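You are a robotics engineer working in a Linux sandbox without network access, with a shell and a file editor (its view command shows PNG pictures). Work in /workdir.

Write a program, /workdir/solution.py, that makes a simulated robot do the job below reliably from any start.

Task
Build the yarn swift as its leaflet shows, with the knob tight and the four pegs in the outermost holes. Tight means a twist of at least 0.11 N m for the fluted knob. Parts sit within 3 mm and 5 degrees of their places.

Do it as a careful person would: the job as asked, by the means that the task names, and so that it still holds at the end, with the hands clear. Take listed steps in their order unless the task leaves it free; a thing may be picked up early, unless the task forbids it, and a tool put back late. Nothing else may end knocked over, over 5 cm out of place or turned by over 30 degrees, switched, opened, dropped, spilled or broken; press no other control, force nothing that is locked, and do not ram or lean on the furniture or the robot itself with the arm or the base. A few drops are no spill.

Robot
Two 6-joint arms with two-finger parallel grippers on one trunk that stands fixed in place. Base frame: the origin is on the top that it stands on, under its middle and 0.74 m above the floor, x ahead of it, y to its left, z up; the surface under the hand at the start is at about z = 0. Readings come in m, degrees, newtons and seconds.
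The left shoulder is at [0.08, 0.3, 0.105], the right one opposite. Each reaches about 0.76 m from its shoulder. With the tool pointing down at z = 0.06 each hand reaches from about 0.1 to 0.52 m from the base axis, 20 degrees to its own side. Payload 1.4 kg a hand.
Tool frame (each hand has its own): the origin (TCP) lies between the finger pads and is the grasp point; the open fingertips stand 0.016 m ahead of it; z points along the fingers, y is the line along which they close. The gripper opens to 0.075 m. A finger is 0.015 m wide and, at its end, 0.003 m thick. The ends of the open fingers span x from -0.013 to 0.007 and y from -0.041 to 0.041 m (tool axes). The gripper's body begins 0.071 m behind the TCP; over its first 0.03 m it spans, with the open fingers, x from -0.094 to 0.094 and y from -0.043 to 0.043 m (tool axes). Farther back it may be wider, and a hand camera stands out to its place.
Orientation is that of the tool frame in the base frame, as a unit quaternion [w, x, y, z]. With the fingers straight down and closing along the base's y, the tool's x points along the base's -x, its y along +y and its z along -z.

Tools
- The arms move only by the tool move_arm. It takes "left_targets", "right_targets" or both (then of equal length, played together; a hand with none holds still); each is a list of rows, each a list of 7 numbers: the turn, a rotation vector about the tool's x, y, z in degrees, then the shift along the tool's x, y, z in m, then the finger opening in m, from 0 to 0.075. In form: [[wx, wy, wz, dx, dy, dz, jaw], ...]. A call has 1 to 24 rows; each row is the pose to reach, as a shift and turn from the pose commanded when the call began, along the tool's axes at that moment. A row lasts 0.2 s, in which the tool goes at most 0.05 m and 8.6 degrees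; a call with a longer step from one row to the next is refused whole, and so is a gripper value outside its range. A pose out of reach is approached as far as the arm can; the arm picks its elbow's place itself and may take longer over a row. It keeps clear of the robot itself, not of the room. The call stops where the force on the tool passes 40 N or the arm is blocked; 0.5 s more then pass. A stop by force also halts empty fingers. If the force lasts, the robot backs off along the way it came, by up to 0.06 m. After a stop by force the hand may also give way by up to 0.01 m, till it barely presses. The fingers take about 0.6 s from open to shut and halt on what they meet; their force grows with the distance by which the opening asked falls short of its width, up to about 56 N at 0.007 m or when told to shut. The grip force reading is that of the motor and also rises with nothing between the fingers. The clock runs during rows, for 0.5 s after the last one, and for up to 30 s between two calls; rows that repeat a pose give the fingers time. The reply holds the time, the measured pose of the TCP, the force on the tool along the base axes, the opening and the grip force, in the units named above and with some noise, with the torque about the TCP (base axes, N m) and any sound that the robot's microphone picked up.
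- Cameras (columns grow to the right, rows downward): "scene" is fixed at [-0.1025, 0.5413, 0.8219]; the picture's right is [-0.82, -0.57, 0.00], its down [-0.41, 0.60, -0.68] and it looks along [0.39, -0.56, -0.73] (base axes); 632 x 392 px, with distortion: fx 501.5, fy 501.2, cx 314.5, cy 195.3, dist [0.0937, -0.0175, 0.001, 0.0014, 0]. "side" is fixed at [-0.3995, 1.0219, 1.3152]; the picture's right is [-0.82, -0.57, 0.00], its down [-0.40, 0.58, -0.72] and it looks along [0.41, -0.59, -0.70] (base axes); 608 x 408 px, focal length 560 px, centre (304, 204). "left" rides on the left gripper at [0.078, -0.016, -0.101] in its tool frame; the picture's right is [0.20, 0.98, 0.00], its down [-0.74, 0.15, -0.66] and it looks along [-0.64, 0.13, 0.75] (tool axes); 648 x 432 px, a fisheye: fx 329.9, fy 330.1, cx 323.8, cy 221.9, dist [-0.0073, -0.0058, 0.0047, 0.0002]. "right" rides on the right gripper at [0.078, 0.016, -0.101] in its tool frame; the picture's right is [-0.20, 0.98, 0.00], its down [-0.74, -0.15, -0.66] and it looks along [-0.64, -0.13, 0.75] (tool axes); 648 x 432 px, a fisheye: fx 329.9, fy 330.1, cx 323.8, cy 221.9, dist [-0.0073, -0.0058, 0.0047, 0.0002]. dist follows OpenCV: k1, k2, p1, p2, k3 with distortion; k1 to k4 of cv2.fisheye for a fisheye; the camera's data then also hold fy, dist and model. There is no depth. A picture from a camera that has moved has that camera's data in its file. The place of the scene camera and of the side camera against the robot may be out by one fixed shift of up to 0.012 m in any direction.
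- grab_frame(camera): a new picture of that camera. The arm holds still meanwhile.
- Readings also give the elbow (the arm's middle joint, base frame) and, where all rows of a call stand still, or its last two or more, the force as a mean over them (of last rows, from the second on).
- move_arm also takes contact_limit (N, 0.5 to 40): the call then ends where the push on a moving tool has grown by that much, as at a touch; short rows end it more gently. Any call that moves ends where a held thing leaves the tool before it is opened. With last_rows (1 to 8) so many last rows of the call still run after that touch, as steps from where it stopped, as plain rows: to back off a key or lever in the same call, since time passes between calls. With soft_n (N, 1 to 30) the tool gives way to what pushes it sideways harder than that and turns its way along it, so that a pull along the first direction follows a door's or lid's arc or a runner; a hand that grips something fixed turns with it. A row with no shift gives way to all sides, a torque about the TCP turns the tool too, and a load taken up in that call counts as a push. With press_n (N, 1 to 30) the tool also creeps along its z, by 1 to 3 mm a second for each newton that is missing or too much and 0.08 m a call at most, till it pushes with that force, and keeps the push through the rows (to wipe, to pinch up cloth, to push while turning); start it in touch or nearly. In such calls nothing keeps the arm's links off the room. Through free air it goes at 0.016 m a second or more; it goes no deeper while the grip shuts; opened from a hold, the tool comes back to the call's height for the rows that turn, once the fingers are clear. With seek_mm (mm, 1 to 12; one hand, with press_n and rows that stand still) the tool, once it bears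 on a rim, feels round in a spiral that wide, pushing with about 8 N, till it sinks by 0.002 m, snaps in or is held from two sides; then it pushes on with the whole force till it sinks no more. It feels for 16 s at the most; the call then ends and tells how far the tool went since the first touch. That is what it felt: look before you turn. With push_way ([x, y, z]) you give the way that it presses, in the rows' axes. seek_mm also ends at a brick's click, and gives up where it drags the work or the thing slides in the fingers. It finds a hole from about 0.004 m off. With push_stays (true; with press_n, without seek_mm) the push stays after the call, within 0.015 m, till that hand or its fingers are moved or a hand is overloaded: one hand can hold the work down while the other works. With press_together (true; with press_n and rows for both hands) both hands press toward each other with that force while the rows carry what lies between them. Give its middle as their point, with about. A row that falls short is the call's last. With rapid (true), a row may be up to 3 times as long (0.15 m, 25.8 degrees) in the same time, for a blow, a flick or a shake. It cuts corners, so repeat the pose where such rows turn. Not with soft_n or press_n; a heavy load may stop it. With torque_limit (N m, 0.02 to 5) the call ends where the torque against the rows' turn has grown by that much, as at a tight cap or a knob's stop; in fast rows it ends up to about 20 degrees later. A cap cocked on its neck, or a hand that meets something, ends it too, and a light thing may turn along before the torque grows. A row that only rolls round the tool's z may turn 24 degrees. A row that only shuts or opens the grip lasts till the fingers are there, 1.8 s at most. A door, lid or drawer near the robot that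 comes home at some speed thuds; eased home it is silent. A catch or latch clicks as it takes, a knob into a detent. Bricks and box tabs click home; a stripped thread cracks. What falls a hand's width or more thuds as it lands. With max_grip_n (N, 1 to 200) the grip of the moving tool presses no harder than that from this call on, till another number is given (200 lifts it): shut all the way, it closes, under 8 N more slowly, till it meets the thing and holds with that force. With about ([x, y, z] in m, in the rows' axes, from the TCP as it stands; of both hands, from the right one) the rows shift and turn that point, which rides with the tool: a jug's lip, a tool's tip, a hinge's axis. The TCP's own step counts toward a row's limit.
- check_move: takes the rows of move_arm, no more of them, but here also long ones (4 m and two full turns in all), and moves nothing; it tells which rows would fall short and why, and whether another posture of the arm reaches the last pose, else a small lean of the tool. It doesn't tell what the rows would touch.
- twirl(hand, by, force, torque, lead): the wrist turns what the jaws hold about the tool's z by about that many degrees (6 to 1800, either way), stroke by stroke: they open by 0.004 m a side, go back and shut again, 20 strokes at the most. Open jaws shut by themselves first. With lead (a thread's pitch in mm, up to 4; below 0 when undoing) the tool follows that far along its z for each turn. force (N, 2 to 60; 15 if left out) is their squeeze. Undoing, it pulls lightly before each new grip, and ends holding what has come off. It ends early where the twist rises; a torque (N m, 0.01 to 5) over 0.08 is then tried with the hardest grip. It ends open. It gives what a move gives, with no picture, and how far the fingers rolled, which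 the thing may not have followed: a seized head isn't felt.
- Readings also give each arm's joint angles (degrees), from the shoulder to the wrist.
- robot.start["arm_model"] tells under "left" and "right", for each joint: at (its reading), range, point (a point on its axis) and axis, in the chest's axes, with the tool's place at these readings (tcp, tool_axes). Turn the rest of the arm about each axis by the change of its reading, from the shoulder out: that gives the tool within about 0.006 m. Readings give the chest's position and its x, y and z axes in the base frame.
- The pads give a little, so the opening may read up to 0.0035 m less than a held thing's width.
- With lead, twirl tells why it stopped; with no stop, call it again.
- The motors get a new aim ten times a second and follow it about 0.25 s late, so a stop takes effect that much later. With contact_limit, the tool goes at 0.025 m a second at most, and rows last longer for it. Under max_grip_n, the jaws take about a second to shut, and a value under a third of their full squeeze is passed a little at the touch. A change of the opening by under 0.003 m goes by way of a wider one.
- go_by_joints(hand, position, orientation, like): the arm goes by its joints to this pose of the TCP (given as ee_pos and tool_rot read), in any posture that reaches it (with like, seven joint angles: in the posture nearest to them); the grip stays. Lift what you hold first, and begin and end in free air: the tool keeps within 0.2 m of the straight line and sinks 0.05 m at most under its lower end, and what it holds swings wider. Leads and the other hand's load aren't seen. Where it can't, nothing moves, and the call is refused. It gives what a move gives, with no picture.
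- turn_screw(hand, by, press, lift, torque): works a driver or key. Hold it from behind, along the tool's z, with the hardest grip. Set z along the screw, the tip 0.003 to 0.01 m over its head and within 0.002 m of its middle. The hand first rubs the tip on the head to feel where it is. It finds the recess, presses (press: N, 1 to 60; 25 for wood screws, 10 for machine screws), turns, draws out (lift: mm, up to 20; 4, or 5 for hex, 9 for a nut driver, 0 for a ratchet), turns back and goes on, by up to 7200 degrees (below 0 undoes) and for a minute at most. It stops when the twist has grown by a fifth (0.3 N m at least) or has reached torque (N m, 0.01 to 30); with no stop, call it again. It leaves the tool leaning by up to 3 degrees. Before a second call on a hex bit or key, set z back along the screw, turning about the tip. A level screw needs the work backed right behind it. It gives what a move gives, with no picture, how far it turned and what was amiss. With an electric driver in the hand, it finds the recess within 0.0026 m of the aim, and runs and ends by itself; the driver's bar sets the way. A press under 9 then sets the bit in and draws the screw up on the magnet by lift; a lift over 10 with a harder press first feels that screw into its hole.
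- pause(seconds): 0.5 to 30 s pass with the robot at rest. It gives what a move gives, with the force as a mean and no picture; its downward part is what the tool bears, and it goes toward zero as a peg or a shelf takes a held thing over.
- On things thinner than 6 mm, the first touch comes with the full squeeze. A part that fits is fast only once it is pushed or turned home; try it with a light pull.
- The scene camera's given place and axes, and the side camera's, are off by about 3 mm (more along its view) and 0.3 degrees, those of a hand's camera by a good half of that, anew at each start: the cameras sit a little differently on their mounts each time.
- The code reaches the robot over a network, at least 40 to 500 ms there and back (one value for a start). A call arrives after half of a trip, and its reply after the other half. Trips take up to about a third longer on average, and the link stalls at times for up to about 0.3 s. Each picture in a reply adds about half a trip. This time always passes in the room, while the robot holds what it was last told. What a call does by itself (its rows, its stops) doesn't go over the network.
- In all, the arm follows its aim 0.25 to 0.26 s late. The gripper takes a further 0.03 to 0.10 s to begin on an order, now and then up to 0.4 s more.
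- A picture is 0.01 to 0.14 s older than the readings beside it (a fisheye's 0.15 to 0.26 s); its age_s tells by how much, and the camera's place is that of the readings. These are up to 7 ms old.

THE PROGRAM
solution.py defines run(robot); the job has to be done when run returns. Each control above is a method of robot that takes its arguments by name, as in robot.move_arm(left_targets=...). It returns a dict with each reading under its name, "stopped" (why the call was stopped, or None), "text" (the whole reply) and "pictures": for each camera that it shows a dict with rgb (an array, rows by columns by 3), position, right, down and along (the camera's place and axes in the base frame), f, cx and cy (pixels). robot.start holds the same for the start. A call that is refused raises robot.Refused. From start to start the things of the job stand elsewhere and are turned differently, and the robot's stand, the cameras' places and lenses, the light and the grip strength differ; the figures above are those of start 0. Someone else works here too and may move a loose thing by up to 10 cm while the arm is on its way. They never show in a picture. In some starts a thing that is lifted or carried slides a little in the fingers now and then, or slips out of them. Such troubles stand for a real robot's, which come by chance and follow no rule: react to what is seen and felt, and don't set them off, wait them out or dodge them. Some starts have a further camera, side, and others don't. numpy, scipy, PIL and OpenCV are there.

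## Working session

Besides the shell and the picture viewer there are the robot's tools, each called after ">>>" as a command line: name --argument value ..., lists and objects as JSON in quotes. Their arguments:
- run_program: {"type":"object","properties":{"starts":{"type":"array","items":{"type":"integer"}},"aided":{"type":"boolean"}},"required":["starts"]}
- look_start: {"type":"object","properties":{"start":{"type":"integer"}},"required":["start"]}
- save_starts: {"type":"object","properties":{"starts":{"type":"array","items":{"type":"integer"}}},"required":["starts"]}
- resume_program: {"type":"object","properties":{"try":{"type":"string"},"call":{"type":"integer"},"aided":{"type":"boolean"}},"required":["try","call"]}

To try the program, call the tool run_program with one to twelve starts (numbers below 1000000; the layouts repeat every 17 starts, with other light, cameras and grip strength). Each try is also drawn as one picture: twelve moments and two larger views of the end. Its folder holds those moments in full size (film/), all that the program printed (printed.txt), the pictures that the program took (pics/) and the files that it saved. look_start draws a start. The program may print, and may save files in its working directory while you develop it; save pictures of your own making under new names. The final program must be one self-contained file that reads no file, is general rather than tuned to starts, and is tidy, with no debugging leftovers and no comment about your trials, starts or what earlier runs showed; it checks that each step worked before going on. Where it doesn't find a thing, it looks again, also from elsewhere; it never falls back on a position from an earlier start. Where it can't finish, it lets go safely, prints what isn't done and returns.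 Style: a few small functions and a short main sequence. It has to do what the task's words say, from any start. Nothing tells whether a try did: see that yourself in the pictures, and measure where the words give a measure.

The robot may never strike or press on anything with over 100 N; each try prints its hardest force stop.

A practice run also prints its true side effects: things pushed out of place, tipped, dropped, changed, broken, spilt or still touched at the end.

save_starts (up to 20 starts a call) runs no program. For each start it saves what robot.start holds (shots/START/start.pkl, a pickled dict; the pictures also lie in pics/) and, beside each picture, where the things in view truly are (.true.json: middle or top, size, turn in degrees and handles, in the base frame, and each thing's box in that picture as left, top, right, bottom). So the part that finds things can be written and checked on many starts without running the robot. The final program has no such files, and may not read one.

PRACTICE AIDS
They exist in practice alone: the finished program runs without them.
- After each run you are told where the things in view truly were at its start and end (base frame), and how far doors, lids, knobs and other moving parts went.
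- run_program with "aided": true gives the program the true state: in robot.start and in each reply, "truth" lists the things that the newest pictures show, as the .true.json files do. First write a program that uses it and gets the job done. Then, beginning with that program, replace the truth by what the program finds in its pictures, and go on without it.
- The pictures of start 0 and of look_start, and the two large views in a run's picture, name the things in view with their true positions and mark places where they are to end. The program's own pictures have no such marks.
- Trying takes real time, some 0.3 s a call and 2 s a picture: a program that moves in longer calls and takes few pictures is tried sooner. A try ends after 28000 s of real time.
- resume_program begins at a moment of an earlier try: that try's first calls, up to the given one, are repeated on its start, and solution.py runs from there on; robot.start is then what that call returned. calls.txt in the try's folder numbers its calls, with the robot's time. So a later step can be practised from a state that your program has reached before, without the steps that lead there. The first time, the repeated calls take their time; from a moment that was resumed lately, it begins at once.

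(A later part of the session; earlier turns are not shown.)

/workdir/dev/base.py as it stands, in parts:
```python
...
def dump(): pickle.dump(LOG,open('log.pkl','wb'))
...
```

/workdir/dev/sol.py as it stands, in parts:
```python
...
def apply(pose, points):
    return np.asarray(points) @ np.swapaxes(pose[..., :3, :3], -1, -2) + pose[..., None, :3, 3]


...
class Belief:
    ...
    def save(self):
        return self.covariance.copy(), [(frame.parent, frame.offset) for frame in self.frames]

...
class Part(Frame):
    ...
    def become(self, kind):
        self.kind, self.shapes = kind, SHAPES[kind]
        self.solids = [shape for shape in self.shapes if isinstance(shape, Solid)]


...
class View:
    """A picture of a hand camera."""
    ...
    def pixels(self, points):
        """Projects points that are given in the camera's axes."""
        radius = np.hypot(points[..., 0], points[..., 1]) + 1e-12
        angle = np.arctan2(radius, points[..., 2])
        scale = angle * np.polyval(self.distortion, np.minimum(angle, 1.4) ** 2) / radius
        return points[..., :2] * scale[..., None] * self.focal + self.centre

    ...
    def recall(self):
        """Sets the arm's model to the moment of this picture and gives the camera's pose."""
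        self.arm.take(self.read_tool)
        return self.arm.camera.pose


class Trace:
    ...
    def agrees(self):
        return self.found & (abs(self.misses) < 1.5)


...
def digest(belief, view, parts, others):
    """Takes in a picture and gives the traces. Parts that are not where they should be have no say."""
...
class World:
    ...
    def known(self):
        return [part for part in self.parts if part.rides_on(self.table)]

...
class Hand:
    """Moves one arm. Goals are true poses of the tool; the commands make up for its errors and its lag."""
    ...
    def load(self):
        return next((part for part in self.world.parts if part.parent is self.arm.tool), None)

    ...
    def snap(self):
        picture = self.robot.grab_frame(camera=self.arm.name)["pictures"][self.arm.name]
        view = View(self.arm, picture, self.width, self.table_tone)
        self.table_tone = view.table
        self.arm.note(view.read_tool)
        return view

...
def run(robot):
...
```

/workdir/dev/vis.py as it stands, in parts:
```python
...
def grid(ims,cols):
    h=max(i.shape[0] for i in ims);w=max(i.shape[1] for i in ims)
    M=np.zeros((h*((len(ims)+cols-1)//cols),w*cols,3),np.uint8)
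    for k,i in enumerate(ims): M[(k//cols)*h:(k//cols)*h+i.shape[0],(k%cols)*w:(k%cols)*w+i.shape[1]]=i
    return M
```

```bash
cd /workdir/runs/019_start48; grep -v survey trace.txt | sed -n 1,135p | cut -c1-230
```

```text
 28    46   FIND foot True 12 [0.90] [327.8 -171.6 -0.0]
 28    46   FIND lower arm True 12 [0.20 0.91] [357.0 139.6 0.0]
 28    46   FIND upper arm True 12 [0.19 0.23 0.93] [435.1 -493.3 -0.0]
 28    46   FIND block True 12 [0.17 0.18 0.20 0.16 0.13 0.95] [185.8 -11.0 0.2]
 28    46   FIND spacer True 12 [0.82 0.49 0.06 0.13 0.22 0.08 0.25 0.06] [176.0 -193.2 -0.0]
 28    46   FIND washer True 12 [0.88] [446.8 -332.6 -0.0]
 28    46   FIND knob True 12 [0.97] [331.9 -328.2 -0.0]
 29    73 l park>travel 17 tcp [146.1 447.5 200.3] lag [0.2 -0.1 0.1 0.1 0.1 -0.3] miss [1.1 0.3 0.3] w 0.0 
 29    73 === PICK spacer right [175.8 -193.2 -0.0] posture [42.67 0.16 0.02 -42.55 10.01 -0.01]
 30    76 r pick>travel 8 tcp [176.2 -192.3 69.5] lag [-0.3 -0.1 0.4 -0.3 0.2 -0.5] miss [0.4 0.9 1.5] w 73.6 
 31    76   LOOK pick>watch ok foo85/40 low86/57 upp98/60 blo100/40 spa84/40 peg89/58 peg100/40 peg82/17 spacer err [0.2 0.0 -0.0] tilt 0.0/0
 32    78 r pick>settle 4 tcp [175.9 -191.7 43.9] lag [-0.3 -0.1 0.3 -0.0 0.1 -0.3] miss [0.7 1.3 0.8] w 73.6 
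 33    78   LOOK pick>watch ok foo25/40 low75/60 upp93/60 blo100/40 spa85/40 peg97/48 peg83/36 spacer err [0.5 0.4 -0.1] tilt 0.0/0
 34    81 r pick>settle 4 tcp [176.0 -191.7 19.0] lag [-0.3 0.0 0.2 -0.1 0.1 -0.1] miss [0.5 1.0 1.0] w 73.6 
 35    82 r pick>settle 3 tcp [175.6 -192.6 17.7] lag [-0.2 0.1 0.1 0.0 0.1 0.0] miss [0.1 0.0 -0.2] w 73.6 
 36    84 r pick>set_jaw 3 tcp [176.0 -192.2 17.9] lag [-0.0 0.0 0.2 0.1 -0.2 0.2] miss [0.5 0.4 -0.1] w 43.9 
 37    86 r pick>settle 6 tcp [174.2 -193.6 65.2] lag [-0.1 0.2 -0.5 0.3 -0.1 0.0] miss [-1.3 -0.9 -2.8] w 43.9 
 38    87 r pick>settle 3 tcp [175.3 -192.9 68.0] lag [0.1 0.1 -0.3 0.1 -0.2 0.2] miss [-0.2 -0.2 0.1] w 43.9 
 39    87   LOOK pick>inspect_grip ok foo96/40 low78/62 upp100/60 blo100/40 spa*98/40 peg91/57 peg98/40 peg77/18 spacer err [0.8 0.5 -0.6] tilt 1.2/0
 39    87 === PUT spacer right [329.1 -168.9 26.2] posture [25.91 0.30 0.04 4.48 10.91 0.48]
 40    92 r put>travel 16 tcp [329.3 -171.3 120.8] lag [0.1 0.2 -0.3 0.1 0.2 -0.0] miss [0.4 -1.8 0.4] w 43.9 
 41    92   LOOK put>watch ok foo100/40 low93/56 upp88/59 blo100/40 spa*100/40 was100/46 kno100/40 peg92/50 peg65/29 foot err [1.3 0.6 0.2] tilt 0.1/0 spacer err [0.9 -0.0 -0.4] tilt 1.3/1
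 42    95 r put>settle 3 tcp [329.7 -170.5 120.1] lag [0.2 -0.6 0.4 -0.3 0.0 0.2] miss [2.0 -1.2 -0.1] w 43.9 
 43    96 r put>settle 3 tcp [327.5 -170.3 119.7] lag [0.2 -0.3 0.0 -0.1 0.1 0.1] miss [-0.2 -0.9 -0.4] w 43.9 
 44    96   LOOK put>watch ok foo100/40 low93/58 upp89/59 blo100/40 spa*100/40 was100/46 kno100/40 peg91/53 peg70/30 foot err [1.3 0.7 0.3] tilt 0.1/0 spacer err [0.8 0.4 -0.6] tilt 0.3/2
 45    98 r put>settle 3 tcp [327.9 -170.5 112.2] lag [0.2 -0.4 0.2 -0.2 0.3 0.2] miss [0.2 -1.2 -0.0] w 43.9 
 46    99 r put>settle 3 tcp [327.7 -169.3 112.0] lag [0.1 -0.4 0.2 -0.2 0.4 0.1] miss [0.0 0.1 -0.2] w 43.9 
 47    99   LOOK put>inspect_grip ok foo100/40 low92/51 upp89/59 blo100/40 spa*100/40 was97/46 kno100/40 peg94/49 peg65/26 spacer err [1.5 0.2 0.1] tilt 0.3/2
 48   102 r put>settle 3 tcp [327.7 -169.2 112.0] lag [0.1 -0.4 0.2 -0.2 0.4 0.1] miss [0.1 0.2 -0.3] w 43.9 
 49   103 r put 4 tcp [327.5 -168.9 101.0] lag [-0.0 -0.2 0.1 -0.1 0.5 -0.1] miss [-0.2 0.5 0.6] w 43.9 
 50   106 r put 11 tcp [327.6 -168.3 44.7] lag [-0.1 0.2 0.3 -0.4 0.5 -0.2] miss [-0.2 0.9 3.2] w 43.9 
 51   108 r put 3 tcp [327.8 -168.8 44.8] lag [0.0 -0.0 -0.1 0.2 0.4 -0.0] miss [0.1 0.7 0.4] w 43.9 
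 52   109 r put>set_jaw 3 tcp [328.1 -168.5 45.7] lag [0.0 -0.2 0.3 -0.1 0.3 -0.2] miss [0.4 1.0 1.3] w 74.0 
 53   111 r put 8 tcp [327.0 -168.2 119.5] lag [0.1 -0.3 -0.1 0.1 -0.1 0.0] miss [-0.7 1.1 -0.9] w 74.0 
 54   111   LOOK put>check_seat ok foo100/40 low91/55 upp86/59 blo100/40 spa54/40 was97/46 kno100/40 peg94/57 peg76/38 spacer err [1.1 -0.1 -1.5] tilt 0.1/0
 54   111 === PICK lower arm right [356.9 140.0 -0.2] posture [59.17 0.51 0.02 -59.92 29.99 -0.12]
 55   118 r pick>travel 18 tcp [322.8 139.5 69.4] lag [0.1 0.8 -1.2 0.8 -0.3 -0.0] miss [-0.4 -0.4 1.1] w 59.8 
 56   118   LOOK pick>watch ok foo53/40 low92/80 upp52/48 blo100/40 spa77/9 was70/20 lower arm err [0.3 -0.6 -0.1] tilt 0.1/0 yaw 0.1
 57   121 r pick>settle 4 tcp [323.5 139.9 43.7] lag [0.1 0.1 0.0 -0.0 -0.4 0.3] miss [0.1 -0.2 0.7] w 59.8 
 58   121   LOOK pick>watch ok foo55/40 low70/80 upp45/48 blo100/32 spa100/7 was75/20 lower arm err [0.7 -0.8 -0.1] tilt 0.1/0 yaw 0.1
 59   123 r pick>settle 4 tcp [324.2 141.3 22.3] lag [0.1 0.2 0.5 -0.3 -0.3 0.2] miss [0.5 1.1 4.3] w 59.8 
 60   125 r pick>settle 3 tcp [323.6 139.4 16.1] lag [0.1 0.1 0.1 0.1 -0.4 0.3] miss [-0.1 -0.4 -1.8] w 59.8 
 61   126 r pick>settle 3 tcp [323.7 138.8 17.7] lag [0.1 0.2 0.2 -0.2 -0.2 0.0] miss [0.1 -1.1 -0.2] w 59.8 
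 62   127 r pick>settle 3 tcp [324.6 140.0 16.8] lag [0.2 -0.1 0.4 -0.2 -0.2 0.2] miss [0.9 0.2 -1.1] w 59.8 
 63   129 r pick>settle 3 tcp [323.8 139.6 16.4] lag [0.2 0.0 -0.1 0.3 -0.2 0.4] miss [0.1 -0.2 -1.5] w 59.8 
 64   130 r pick>set_jaw 3 tcp [324.0 139.9 16.2] lag [0.2 -0.1 0.1 0.3 -0.2 0.4] miss [0.2 0.2 -0.5] w 33.7 
 65   132 r pick>settle 6 tcp [320.8 136.5 63.3] lag [0.1 -0.1 -0.8 -0.2 -0.4 0.4] miss [-3.0 -3.5 -4.9] w 33.7 
 66   134 r pick>settle 3 tcp [322.6 139.4 65.5] lag [0.1 -0.9 0.4 -1.1 -0.4 0.0] miss [-1.0 -0.4 -2.4] w 33.7 
 67   134   LOOK pick>inspect_grip ok foo55/40 low*69/118 upp51/48 blo100/40 spa70/10 was75/20 lower arm err [-0.2 0.4 0.1] tilt 2.0/1 yaw -0.2
 67   134 === PUT lower arm right [328.2 -168.5 48.8] posture [22.72 0.27 0.06 31.68 29.77 1.30]
 68   140 r put>travel 13 tcp [264.2 -29.5 186.4] lag [0.0 -0.8 -0.1 -1.3 -0.5 -0.0] miss [-2.2 -1.2 -2.8] w 33.7 
 69   143 r put>travel 13 tcp [308.0 -196.1 117.9] lag [-0.1 -0.4 -0.2 -0.8 0.4 -0.2] miss [-1.5 -1.2 -0.8] w 33.7 
 70   143   LOOK put>watch ok foo95/40 low*33/109 blo100/40 spa41/17 was100/51 kno16/6 peg92/61 peg99/62 peg97/52 peg100/25 foot err [1.1 1.4 0.8] tilt 0.1/0 lower arm err [1.7 -0.4 10.3] tilt 1.0/8 yaw -0.6
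 71   146 r put>settle 3 tcp [307.1 -196.2 117.5] lag [-0.2 -0.3 -0.2 -1.2 0.4 0.1] miss [-2.8 -1.7 -0.6] w 33.7 
 72   148 r put>settle 3 tcp [309.5 -195.2 117.3] lag [-0.1 -0.4 -0.3 -1.1 0.5 0.1] miss [-0.4 -0.7 -0.8] w 33.7 
 73   149 r put>settle 3 tcp [309.5 -195.1 117.3] lag [-0.1 -0.4 -0.3 -1.2 0.6 0.0] miss [-0.4 -0.6 -0.8] w 33.7 
 74   150 r put>settle 3 tcp [310.9 -194.4 118.0] lag [-0.1 -0.4 -0.4 -0.8 0.6 -0.0] miss [1.0 0.1 -0.1] w 33.7 
 75   152 r put>settle 3 tcp [308.7 -195.0 117.7] lag [-0.1 -0.4 -0.5 -1.1 0.6 0.1] miss [-1.2 -0.4 -0.4] w 33.7 
 76   152   LOOK put>watch ok foo100/40 low*39/110 blo98/40 spa34/23 was96/51 kno0/8 peg99/62 peg99/61 peg100/50 peg100/19 foot err [1.0 1.5 0.8] tilt 0.1/0 lower arm err [1.6 0.5 10.9] tilt 0.3/7 yaw -0.3
 77   154 r put>settle 3 tcp [310.3 -194.5 111.8] lag [-0.1 -0.5 0.1 -1.5 0.8 -0.1] miss [0.4 0.0 1.7] w 33.7 
 78   156 r put>settle 3 tcp [309.2 -194.2 109.2] lag [-0.1 -0.5 -0.2 -1.4 0.5 -0.1] miss [-0.7 0.3 -0.9] w 33.7 
 79   157 r put>settle 3 tcp [309.6 -194.3 109.2] lag [-0.0 -0.5 -0.4 -1.1 0.4 -0.3] miss [-0.3 0.2 -0.9] w 33.7 
 80   159 r put>settle 3 tcp [309.7 -194.5 109.4] lag [-0.0 -0.5 -0.6 -1.0 0.4 -0.1] miss [-0.2 -0.0 -0.7] w 33.7 
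 81   160 r put>settle 3 tcp [309.5 -194.2 109.4] lag [-0.1 -0.5 -0.6 -1.0 0.4 -0.3] miss [-0.3 0.3 -0.7] w 33.7 
 82   160   LOOK put>inspect_grip NOT SEEN foo93/40 low*29/107 blo100/40 spa33/21 was100/52 kno33/6 peg93/62 peg96/61 peg97/49 peg100/12 lower arm err [1.5 -0.1 10.8] tilt 0.1/7 yaw -0.3
 83   160   LOOK put>inspect_grip ok foo93/40 low*68/96 blo100/40 spa31/19 was98/52 kno0/5 peg92/62 peg95/61 peg97/49 peg100/12 lower arm err [-2.9 3.4 7.1] tilt 3.7/7 yaw 2.7
 84   165 r put>settle 4 tcp [311.4 -197.3 112.3] lag [-0.4 -0.6 -0.2 -1.8 0.6 -0.1] miss [-1.8 0.4 0.6] w 33.7 
 85   166 r put>settle 3 tcp [311.2 -197.4 111.9] lag [-0.4 -0.2 -0.6 -1.7 0.5 -0.1] miss [-1.9 0.3 0.2] w 33.7 
 86   167 r put>settle 3 tcp [311.3 -197.4 111.9] lag [-0.4 0.1 -0.8 -1.7 0.3 -0.1] miss [-1.7 0.3 0.2] w 33.7 
 87   169 r put>settle 3 tcp [311.5 -197.2 111.2] lag [-0.4 0.1 -1.0 -1.8 -0.1 -0.2] miss [-1.6 0.5 -0.5] w 33.7 
 88   170 r put>settle 3 tcp [311.6 -197.3 111.1] lag [-0.2 0.1 -1.0 -2.0 -0.5 -0.3] miss [-1.5 0.4 -0.6] w 33.7 
 89   172 r put 4 tcp [312.0 -196.3 101.8] lag [-0.2 0.0 -0.5 -2.6 -1.0 -0.5] miss [-1.1 1.5 2.1] w 33.7 
 90   174 r put 8 tcp [309.5 -197.4 91.6] lag [0.5 3.4 2.8 -7.8 -1.9 -0.7] miss [-3.5 0.1 28.9] w 33.7 
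 91   176 r put 7 tcp [320.8 -199.5 121.7] lag [-0.1 -0.4 -0.3 -1.1 0.5 -0.1] miss [7.6 -1.8 2.0] w 33.7 
 91   176 === PUT lower arm right [328.0 -167.4 48.8] posture [22.00 0.27 0.07 28.92 32.96 3.09]
 92   178 r put>travel 3 tcp [320.8 -199.5 121.7] lag [-0.1 -0.5 -0.3 -1.1 0.4 -0.0] miss [7.7 -1.8 2.0] w 33.7 
 93   178   LOOK put>watch ok foo100/40 low*23/108 blo100/40 spa51/37 was100/52 peg90/61 peg96/62 peg100/40 foot err [0.9 0.7 0.8] tilt 0.1/0 lower arm err [-3.7 3.2 1.4] tilt 1.5/5 yaw 2.9
 94   181 r put>settle 4 tcp [321.1 -200.7 121.4] lag [-0.1 -0.5 -0.4 -0.9 0.6 -0.1] miss [8.1 -2.0 1.7] w 33.7 
 95   182 r put>settle 3 tcp [314.4 -199.7 119.9] lag [-0.1 -0.4 -0.4 -1.0 0.8 -0.1] miss [1.4 -1.0 0.3] w 33.7 
 96   184 r put>settle 3 tcp [313.9 -199.1 120.0] lag [-0.1 -0.4 -0.4 -0.9 1.0 -0.1] miss [1.0 -0.4 0.4] w 33.7 
 97   185 r put>settle 3 tcp [312.1 -198.9 119.2] lag [0.0 -0.5 -0.3 -1.2 0.7 0.1] miss [-0.8 -0.2 -0.4] w 33.7 
 98   185   LOOK put>watch ok foo100/40 low*65/86 blo100/40 spa41/24 was100/52 kno30/10 peg92/61 peg97/61 peg97/48 peg100/7 foot err [1.4 0.5 0.8] tilt 0.1/0 lower arm err [-0.6 0.5 3.9] tilt 6.2/5 yaw 1.4
 99   188 r put>settle 5 tcp [311.4 -195.6 112.7] lag [0.0 0.2 -1.0 -0.3 0.5 -0.3] miss [-0.9 0.5 -0.3] w 33.7 
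100   190 r put>settle 3 tcp [312.4 -195.9 113.5] lag [0.1 -0.1 -0.6 -0.6 0.4 -0.2] miss [0.4 0.2 0.5] w 33.7 
101   190   LOOK put>inspect_grip ok foo100/40 low*65/85 blo98/40 spa47/21 was100/52 kno46/15 peg93/61 peg98/62 peg100/47 peg100/19 lower arm err [-0.4 0.9 3.9] tilt 0.4/4 yaw 1.2
102   192 r put>settle 3 tcp [312.2 -195.9 113.8] lag [0.1 -0.1 -0.5 -0.7 0.6 0.1] miss [0.4 -0.3 0.7] w 33.7 
103   194 r put>settle 3 tcp [312.0 -195.7 113.8] lag [0.1 -0.3 -0.3 -1.0 0.5 0.1] miss [0.2 -0.1 0.7] w 33.7 
104   195 r put>settle 3 tcp [312.3 -195.6 113.8] lag [0.1 -0.4 -0.1 -1.1 0.5 0.2] miss [0.5 0.0 0.7] w 33.7 
105   196 r put>settle 3 tcp [311.3 -195.4 112.5] lag [0.1 -0.5 -0.2 -1.1 0.4 0.2] miss [-0.5 0.3 -0.7] w 33.7 
106   198 r put>settle 3 tcp [311.7 -195.5 112.2] lag [0.1 -0.2 -0.6 -0.6 0.4 -0.0] miss [-0.0 0.2 -1.0] w 33.7 
107   199 r put 4 tcp [310.5 -195.1 101.3] lag [-0.0 -0.0 -0.7 -0.8 0.3 0.0] miss [-1.3 0.5 0.2] w 33.7 
108   202 r put 8 tcp [309.8 -195.3 69.7] lag [0.1 0.4 0.2 -2.1 0.1 -0.1] miss [-2.1 0.2 5.6] w 33.7 
109   203 r put 3 tcp [310.0 -195.6 69.9] lag [0.3 0.2 -0.4 -1.4 -0.1 0.0] miss [-1.7 0.0 2.7] w 33.7 
110   204 r put>set_jaw 3 tcp [314.3 -194.0 70.9] lag [0.2 0.2 -0.3 -0.3 -0.0 -0.2] miss [2.6 1.6 3.7] w 59.7 
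111   206 r put 6 tcp [315.8 -192.7 124.5] lag [0.1 -0.1 -0.2 0.2 -0.2 -0.1] miss [4.0 2.8 3.4] w 59.7 
112   206   LOOK put>check_seat ok foo95/40 low85/76 blo99/40 spa57/28 was100/52 peg95/61 peg90/61 peg97/49 peg100/16 lower arm err [0.9 -0.2 -0.3] tilt 0.1/0 yaw 0.4
112   206 === PICK upper arm right [437.4 -491.0 -0.1] posture [-24.29 0.45 0.02 36.10 10.06 -0.10]
113   211 r pick>travel 13 tcp [468.7 -482.1 69.2] lag [-0.2 0.5 -0.6 0.2 -0.2 -0.4] miss [-0.4 2.9 1.2] w 59.7 
114   211   LOOK pick>watch ok upp99/98 was97/55 upper arm err [2.2 0.0 -0.1] tilt 0.1/0 yaw -0.5
115   213 r pick>settle 4 tcp [469.2 -483.2 42.3] lag [-0.3 -0.0 -0.2 0.1 0.0 -0.4] miss [0.6 2.6 -0.9] w 59.7 
116   215 r pick>settle 3 tcp [468.1 -484.1 42.1] lag [-0.4 0.2 -0.6 0.4 0.0 -0.5] miss [-0.5 1.5 -0.9] w 59.7 
117   215   LOOK pick>watch ok upp95/102 was95/56 upper arm err [2.3 -0.3 -0.1] tilt 0.1/0 yaw -0.5
118   217 r pick>settle 4 tcp [468.7 -485.7 22.2] lag [-0.3 0.5 -0.1 -0.2 0.0 -0.3] miss [0.1 0.3 4.0] w 59.7 
119   218 r pick>settle 3 tcp [468.6 -485.9 19.6] lag [-0.3 0.9 -0.6 0.3 0.1 -0.2] miss [-0.0 -0.0 1.6] w 59.7 
120   220 r pick>settle 3 tcp [468.2 -485.8 16.3] lag [-0.2 0.6 -0.5 0.1 -0.1 -0.1] miss [-0.4 0.1 -1.7] w 59.7 
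121   221 r pick>settle 3 tcp [469.1 -486.4 17.4] lag [-0.1 0.2 0.2 -0.3 -0.3 0.0] miss [0.5 -0.6 -0.6] w 59.7 
122   223 r pick>set_jaw 3 tcp [469.2 -486.8 16.3] lag [-0.1 0.3 -0.2 0.2 -0.1 -0.1] miss [0.6 -1.0 -1.7] w 33.7 
123   225 r pick>settle 6 tcp [467.9 -486.0 59.0] lag [-0.2 -0.3 -1.0 0.6 -0.1 -0.1] miss [-0.8 -0.0 -9.1] w 33.7 
124   226 r pick>settle 3 tcp [469.2 -487.0 68.4] lag [-0.0 -0.8 0.4 -0.3 -0.2 0.1] miss [0.6 -1.1 0.5] w 33.7 
125   226   LOOK pick>inspect_grip ok upp*89/86 was100/55 upper arm err [0.8 0.2 1.1] tilt 0.5/0 yaw 0.3
125   226 === PUT upper arm right [327.9 -168.1 48.2] posture [20.82 0.31 0.06 -57.33 10.28 0.33]
126   232 r put>travel 15 tcp [354.5 -401.2 184.0] lag [0.1 -0.3 -0.5 0.1 -0.3 0.2] miss [-0.8 -0.5 0.5] w 33.7 
127   236 r put>travel 14 tcp [355.2 -190.6 120.5] lag [-0.0 -0.0 -0.3 0.2 0.5 0.2] miss [1.6 -2.0 2.7] w 33.7 
128   236   LOOK put>watch ok foo98/40 low99/117 upp*90/86 kno97/40 foot err [1.1 1.5 0.8] tilt 0.1/0 upper arm err [0.2 1.6 0.9] tilt 0.8/1 yaw 0.3 lower arm err [0.9 0.7 0.0] tilt 0.9/0 yaw 0.7
129   238 r put>settle 3 tcp [355.7 -190.3 119.3] lag [0.2 -0.4 -0.0 -0.3 0.3 -0.1] miss [1.5 -2.8 2.2] w 33.7 
130   240 r put>settle 3 tcp [354.9 -188.0 116.2] lag [0.1 -0.6 -0.1 -0.1 0.5 -0.0] miss [0.7 -0.5 -0.9] w 33.7 
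131   241 r put>settle 3 tcp [354.7 -187.2 116.6] lag [0.0 -0.8 -0.0 -0.1 0.5 -0.1] miss [0.5 0.3 -0.6] w 33.7 
132   241   LOOK put>watch ok foo100/40 low99/116 upp*91/86 kno97/40 foot err [1.2 1.2 0.8] tilt 0.1/0 upper arm err [0.4 1.5 1.4] tilt 0.8/1 yaw -0.4 lower arm err [1.0 0.5 -0.1] tilt 1.3/0 yaw 0.6
133   243 r put>settle 3 tcp [354.4 -187.3 109.7] lag [0.2 -0.5 -0.0 -0.1 0.0 0.0] miss [0.1 0.5 0.6] w 33.7 
134   244 r put>settle 3 tcp [354.4 -187.5 109.2] lag [0.1 -0.5 -0.0 -0.1 0.3 -0.2] miss [0.1 0.2 0.1] w 33.7 
135   244   LOOK put>inspect_grip ok foo98/40 low99/117 upp*94/86 kno100/40 upper arm err [0.3 1.2 0.8] tilt 1.4/2 yaw 0.5
136   246 r put>settle 3 tcp [354.1 -187.6 109.1] lag [0.1 -0.6 -0.0 -0.2 0.2 -0.2] miss [-0.3 0.2 0.1] w 33.7 
137   248 r put 4 tcp [354.5 -187.7 97.6] lag [0.2 -0.4 -0.0 -0.1 0.2 -0.1] miss [0.1 0.0 0.6] w 33.7 
138   250 r put 9 tcp [354.5 -186.9 63.5] lag [0.1 0.1 1.4 -1.9 0.2 -0.1] miss [0.1 0.7 9.5] w 33.7 
139   252 r put 3 tcp [354.3 -187.4 64.0] lag [0.1 -0.3 -0.2 0.0 0.2 -0.1] miss [-0.1 0.4 0.9] w 33.7 
140   253 r put>set_jaw 3 tcp [354.6 -187.4 64.3] lag [0.1 -0.3 -0.1 -0.1 0.2 -0.0] miss [0.2 0.4 1.2] w 59.7 
141   255 r put 6 tcp [353.9 -186.0 118.6] lag [-0.1 -0.2 -0.0 -0.1 0.1 -0.3] miss [-0.6 1.7 1.7] w 59.7 
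142   255   LOOK put>check_seat ok foo100/40 low99/116 upp91/85 was100/42 kno100/40 upper arm err [0.9 0.6 -0.5] tilt 0.2/0 yaw -0.2
142   255 === PICK washer right [447.9 -332.1 -0.3] posture [-4.73 0.39 0.02 -100.46 -0.01 0.11]
143   260 r pick>travel 13 tcp [447.5 -331.3 68.5] lag [-0.2 0.4 -0.2 0.0 0.2 0.1] miss [-0.6 0.5 1.6] w 63.8 
144   260   LOOK pick>watch ok foo77/40 low95/72 upp95/139 was91/60 kno96/40 washer err [2.0 0.9 -0.3] tilt 0.1/0
145   262 r pick>settle 4 tcp [448.2 -331.5 45.0] lag [-0.2 0.5 -0.1 0.0 0.3 -0.0] miss [0.2 0.7 2.8] w 63.8 
146   263 r pick>settle 3 tcp [448.1 -330.9 42.1] lag [-0.4 0.4 -0.1 -0.0 0.3 -0.4] miss [0.1 1.2 -0.2] w 63.8 
147   263   LOOK pick>watch ok foo86/36 low96/60 upp80/154 was88/63 kno88/36 washer err [1.9 0.9 -0.2] tilt 0.1/0
148   266 r pick>settle 4 tcp [447.3 -332.2 17.0] lag [-0.1 0.4 -0.1 -0.1 0.2 -0.1] miss [-0.7 -0.0 -0.2] w 63.8 
```

```bash
cd /workdir/runs/019_start48; grep -v survey trace.txt | sed -n 136,185p | grep -v 'settle' | cut -c1-220; ls pics | wc -l; ls pics | tail -2; sed -n '150,153p' calls.txt | cut -c1-200
```

```text
149   267 r pick>set_jaw 3 tcp [447.2 -331.8 16.9] lag [-0.2 0.2 0.1 -0.4 0.2 -0.1] miss [-0.8 0.5 -0.3] w 34.3 
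152   270   LOOK pick>inspect_grip NOT SEEN foo80/40 low97/70 upp96/139 was*30/66 kno98/40 washer err [3.2 3.7 0.1] tilt 0.7/1
153   270   LOOK pick>inspect_grip NOT SEEN foo84/40 low96/70 upp96/139 was*26/69 kno94/40 washer err [3.2 3.9 0.1] tilt 0.7/1
153   270 === PUT washer right [328.1 -167.0 69.0] posture [26.24 0.30 0.09 -26.59 -0.08 -0.59]
154   277 r put>travel 15 tcp [322.0 -213.9 150.1] lag [0.0 -0.1 -0.0 0.2 -0.1 -0.2] miss [1.9 0.6 1.4] w 34.3 
155   281 r put>travel 15 tcp [327.9 -167.4 122.2] lag [-0.1 0.3 -0.2 0.1 0.1 -0.2] miss [0.1 0.2 2.1] w 34.3 
156   281   LOOK put>watch ok foo97/40 low99/111 upp78/50 blo100/25 spa0/5 was*20/68 kno100/40 foot err [1.4 1.6 1.0] tilt 0.2/0 washer err [-0.9 1.1 -1.0] tilt 0.5/1 lower arm err [1.5 1.2 -0.4] tilt 0.7/0 yaw 0.6
160   286   LOOK put>watch ok foo100/40 low99/111 upp87/48 blo100/31 spa0/5 was*38/68 kno100/40 foot err [1.5 1.3 1.0] tilt 0.2/0 washer err [-0.3 1.7 -0.9] tilt 0.5/0 lower arm err [1.4 0.9 -0.5] tilt 0.7/0 yaw 0.6
162   289   LOOK put>inspect_grip NOT SEEN foo98/40 low99/111 upp97/40 blo100/34 spa0/5 was*40/68 kno97/40 washer err [-1.3 1.6 -1.2] tilt 0.5/0
163   289   LOOK put>inspect_grip NOT SEEN foo98/40 low99/111 upp96/40 blo100/34 spa0/5 was*44/68 kno95/40 washer err [-1.4 1.6 -1.2] tilt 0.5/0
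163   289 === PUT washer right [328.5 -167.6 69.0] posture [26.16 0.30 0.09 -56.12 0.01 -0.58]
164   294 r put>travel 10 tcp [328.5 -166.9 118.4] lag [-0.5 -0.4 0.4 0.0 0.2 0.2] miss [0.5 1.7 -1.8] w 34.3 
165   294   LOOK put>watch ok foo98/40 low99/124 upp97/64 was*51/69 kno100/34 foot err [1.8 1.4 1.0] tilt 0.2/0 washer err [-4.5 7.0 9.4] tilt 4.9/1 lower arm err [1.6 0.9 -0.5] tilt 1.1/0 yaw 0.6
169   300   LOOK put>watch ok foo100/40 low99/125 upp86/62 was*66/69 kno100/37 foot err [1.6 1.6 1.0] tilt 0.2/0 washer err [-4.2 6.1 7.7] tilt 2.2/4 lower arm err [1.3 1.1 -0.5] tilt 1.3/0 yaw 0.6
175   307   LOOK put>inspect_grip ok foo100/40 low99/127 upp100/53 was*65/69 kno96/32 washer err [-4.0 6.6 8.4] tilt 0.7/4
181   317 r put 4 tcp [331.9 -171.7 104.2] lag [0.6 3.1 3.2 -4.1 -0.8 0.3] miss [-0.1 0.1 13.3] w 34.3 
182   318 r put 4 tcp [331.9 -171.4 105.2] lag [0.1 1.3 1.0 -1.6 -0.2 0.1] miss [-0.2 0.5 -5.7] w 34.3 
182   318 === PUT washer right [328.5 -167.2 69.0] posture [25.47 0.30 0.08 -24.73 -2.75 1.44]
183   324 r put>travel 23 tcp [334.8 -166.6 94.2] lag [-0.2 0.4 -0.4 0.3 0.0 -0.4] miss [0.9 2.9 -16.6] w 34.3 
184   324   LOOK put>watch NOT SEEN foo0/40 low8/109 upp96/40 blo88/36 spa0/4 was*54/69 kno100/40 foot err [29.3 -19.1 1.0] tilt 0.2/0 washer err [-5.4 2.3 7.8] tilt 0.9/4 lower arm err [29.2 -19.5 -0.6] tilt 1.1/0 yaw -
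184   324   FIND foot False 1 [] [332.3 -162.2 1.0]
185   328 r put>watch>search>travel 10 tcp [248.9 -204.4 157.5] lag [-0.0 -0.3 0.3 -0.1 0.1 -0.3] miss [5.9 3.4 -12.7] w 34.3 
186   328   LOOK put>watch>search ok foo0/40 low0/91 upp71/81 blo68/40 was*32/68 kno100/40 peg100/61 peg100/64 peg83/44 peg0/6 washer err [-6.7 -0.5 6.4] tilt 13.3/10
186   328   FIND foot True 2 [0.93] [304.3 -142.2 0.1]
186   328 === PUT washer right [304.3 -142.2 68.1] posture [31.84 0.29 0.08 -31.18 -3.17 0.13]
187   333 r put>travel 10 tcp [303.2 -149.8 105.2] lag [-0.1 1.4 0.6 -3.1 0.8 0.7] miss [-6.7 -5.1 -5.5] w 34.3 
188   333   LOOK put>watch ok foo100/40 low99/114 upp98/40 blo66/40 spa0/5 was*56/69 kno100/40 peg93/47 foot err [1.7 1.6 0.3] tilt 0.1/0 washer err [-5.1 3.5 7.5] tilt 2.0/5 lower arm err [1.4 1.3 -1.0] tilt 0.8/0 yaw -
178
363_right.json
363_right.png
150 269.1 s move_arm
151 270.4 s move_arm
152 270.7 s grab_frame
153 271.8 s grab_frame
```

```bash
cd /workdir/dev; cat > replay.py <<'EOF'
"""Replays a logged run with the code that made it; keeps a snapshot of the world before each look."""
import sys,glob,pickle,os,importlib.util,copy
sys.path.insert(0,'/workdir/dev')
import numpy as np, cv2
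from PIL import Image
from vis import save,grid,crop
np.set_printoptions(precision=4,suppress=True,linewidth=200)
def module(path,name='sol'):
    src=open(path).read().split('# ================================================================ development hook')[0]
    import types; m=types.ModuleType(name); sys.modules[name]=m; exec(compile(src,path,'exec'),m.__dict__); return m
class Done(BaseException): pass
class Robot:
    class Refused(Exception): pass
    def __init__(s,run,stop=10**9):
        s.run=run; s.start,s.log=pickle.load(open(run+'/log.pkl','rb')); s.n=0; s.stop=stop
        s.pics=sorted(f for f in glob.glob(run+'/pics/*.png') if not os.path.basename(f).startswith('000')); s.k=0
    def _do(s,name):
        if s.n>=min(len(s.log),s.stop): raise Done
        m,kw,r=s.log[s.n]; s.n+=1
        if m!=name: print('desync at',s.n); raise Done
        if name=='grab_frame':
            r=copy.deepcopy(r)
            for c in r['pictures']: r['pictures'][c]['rgb']=np.array(Image.open(s.pics[s.k]).convert('RGB')); s.k+=1
            s.reply=r
        return r
    def move_arm(s,**kw): return s._do('move_arm')
    def grab_frame(s,**kw): return s._do('grab_frame')
def snapshots(run,version,stop=10**9):
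    """call number -> pickled (world, arm name, picture, jaw, table tone, truth), just before the picture is digested"""
    m=module(version); R=Robot(run,stop); S={}; snap=m.Hand.snap
    def snap2(h):
        tone=h.table_tone; v=snap(h); room,h.world.room=h.world.room,None
        S[R.n]=pickle.dumps((h.world,h.arm.name,R.pics[R.k-1],{k:x for k,x in R.reply['pictures'][h.arm.name].items() if k!='rgb'},h.width,tone,R.reply.get('truth'))); h.world.room=room; return v
    m.Hand.snap=snap2
    try: m.run(R)
    except Done: pass
    pickle.dump(S,open(run+'/snaps.pkl','wb')); return S
def state(run,n,m):
    W,name,f,pic,jaw,tone,truth=pickle.loads(pickle.load(open(run+'/snaps.pkl','rb'))[n])
    for p in W.parts: p.become(p.kind)
    pic['rgb']=np.array(Image.open(f).convert('RGB')); arm=[a for a in W.arms if a.name==name][0]
    return W,m.View(arm,pic,jaw,tone),pic['rgb'],truth
def draw(view,rgb,traces,k=2):
    im=cv2.resize(rgb,None,fx=k,fy=k,interpolation=cv2.INTER_CUBIC)
    edge=cv2.morphologyEx(np.uint8(cv2.resize(view.clear,None,fx=k,fy=k)<0.5),cv2.MORPH_GRADIENT,np.ones((2,2)))>0; im[edge]=(0,255,255)
    for t in traces:
        for u,a,f in zip(t.pixels,t.agrees(),t.found):
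            cv2.circle(im,tuple(int(v) for v in np.round(((u+0.5)*k-0.5)*8)),10 if k>1 else 5,(0,255,0) if a else (255,255,0) if f else (255,0,0),-1,cv2.LINE_AA,3)
    return im
if __name__=='__main__':
    print(len(snapshots(sys.argv[1],sys.argv[2],int(sys.argv[3]) if len(sys.argv)>3 else 10**9)))
EOF
export OMP_NUM_THREADS=1 OPENBLAS_NUM_THREADS=1; time python replay.py ../runs/019_start48 versions/v01.py 200 | tail -3
cat > t_show.py <<'EOF'
from replay import *
m=module('sol.py'); run=glob.glob('/workdir/runs/'+sys.argv[1]+'*')[0]; ims=[]; k=float(sys.argv[3]) if len(sys.argv)>3 else 1
for n in eval(sys.argv[2]):
    W,v,rgb,truth=state(run,n,m); T=m.digest(W.belief,v,W.known(),W.known()); im=draw(v,rgb,T,k)
    if len(sys.argv)>4: x0,y0,x1,y1=[int(k*a) for a in eval(sys.argv[4])]; im=im[y0:y1,x0:x1].copy()
    cv2.putText(im,str(n),(5,20),0,0.7,(255,0,255),2); ims.append(im)
save('/tmp/s.png',grid(ims,2))
EOF
python t_show.py 019 "[147,152,156,165]" 3 "(220,130,460,290)"
```

```text
the washer does not go down; trying again
the foot has been moved; trying again
53
real	1m8.713s
user	1m0.892s
sys	0m0.571s
```

View /tmp/s.png

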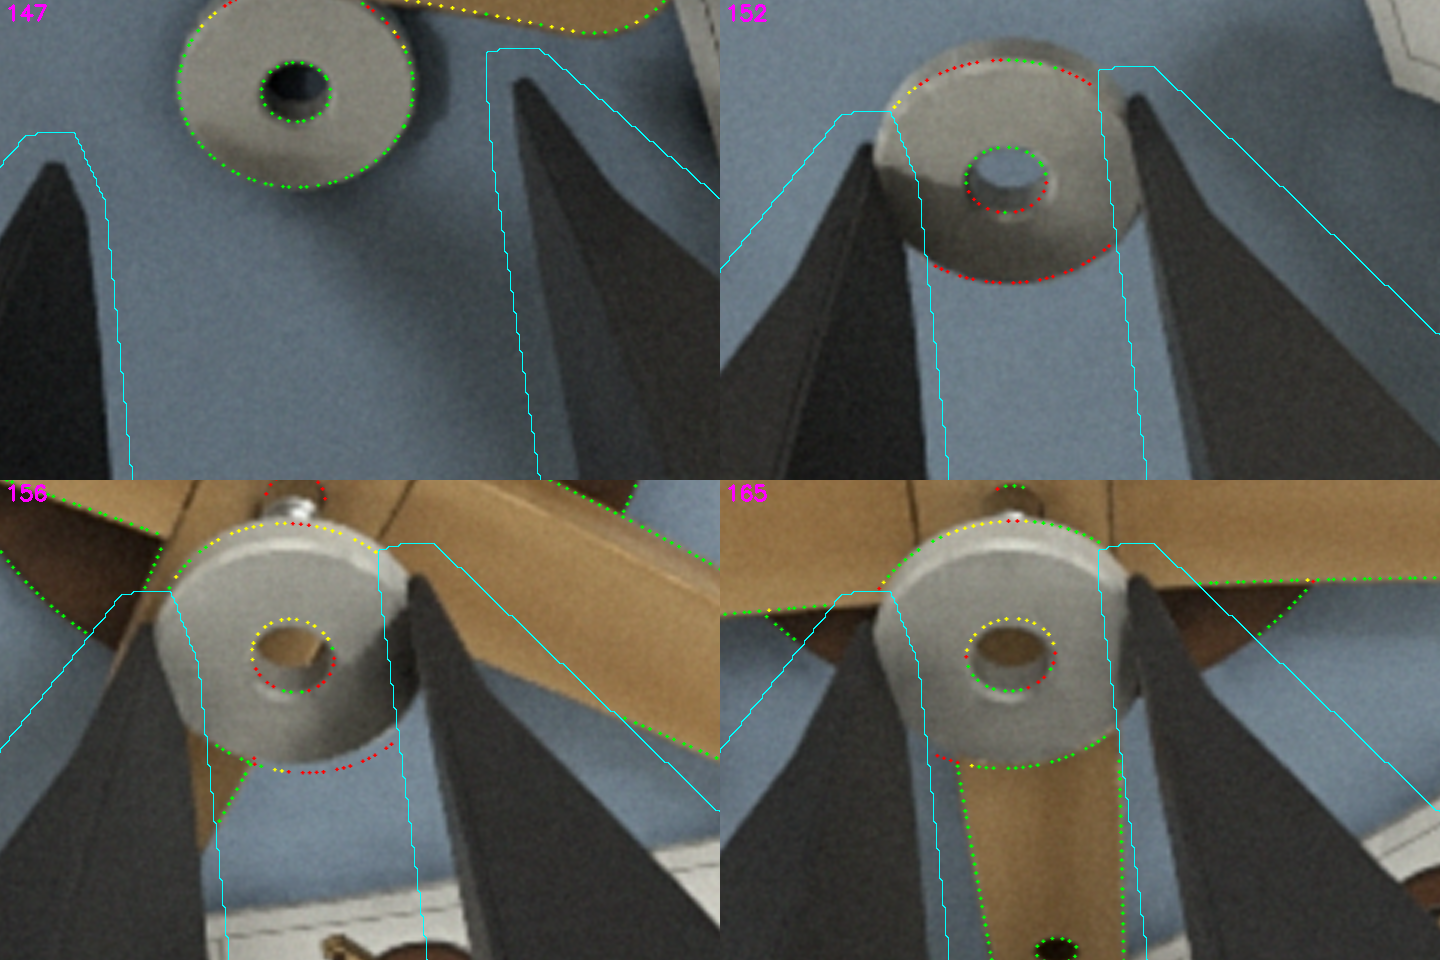

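```bash
cd /workdir/dev; cat > t_px.py <<'EOF'
from replay import *
m=module('sol.py'); run=glob.glob('/workdir/runs/019*')[0]
for n,col,r0,r1 in ((144,None,0,0),(152,315,136,232),(156,315,136,232)):
    W,v,rgb,truth=state(run,n,m); cam=v.recall()
    if col is None:
        u=v.pixels(m.apply(m.inv(cam)@W.washer.pose,[[0,0,0.008]]))[0]; col=int(u[0])-12; r0=int(u[1])-42; r1=int(u[1])+36
    else: col-=16
    print(n,' '.join('%d:%.2f/%.2f'%(r,v.tones[r,col,0]+v.tones[r,col,1],v.tones[r,col,2]) for r in list(range(r0,r0+26,2))+list(range(r0+26,r1,8))))
EOF
python t_px.py; python t_show.py 019 "[67,70,144,112]" 1
```

```text
144 92:0.01/-0.03 94:-0.02/-0.07 96:-0.02/-0.12 98:-0.03/-0.15 100:0.00/-0.20 102:0.12/-0.13 104:0.22/-0.05 106:0.25/0.15 108:0.28/0.24 110:0.30/0.24 112:0.28/0.24 114:0.28/0.25 116:0.29/0.24 118:0.28/0.23 126:0.29/0.25 134:0.29/0.23 142:0.29/0.22 150:0.29/0.25 158:0.29/0.24 166:-0.03/-0.09
152 136:-0.03/0.07 138:-0.02/0.06 140:-0.01/0.09 142:-0.01/0.08 144:0.06/0.05 146:0.19/0.11 148:0.23/0.13 150:0.25/0.14 152:0.27/0.21 154:0.28/0.26 156:0.28/0.22 158:0.28/0.18 160:0.28/0.19 162:0.28/0.17 170:0.29/0.15 178:0.29/0.14 186:0.29/0.08 194:0.32/-0.44 202:0.36/-0.57 210:0.35/-0.64 218:0.33/-0.62 226:-0.02/0.08
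156 136:0.80/-0.17 138:0.78/-0.16 140:0.80/-0.19 142:0.78/-0.20 144:0.59/-0.10 146:0.36/0.17 148:0.29/0.20 150:0.29/0.20 152:0.27/0.29 154:0.27/0.34 156:0.28/0.23 158:0.27/0.15 160:0.27/0.16 162:0.26/0.16 170:0.27/0.11 178:0.27/0.07 186:0.28/0.03 194:0.28/0.01 202:0.28/-0.02 210:0.27/-0.05 218:0.29/-0.02 226:0.83/-0.44
```

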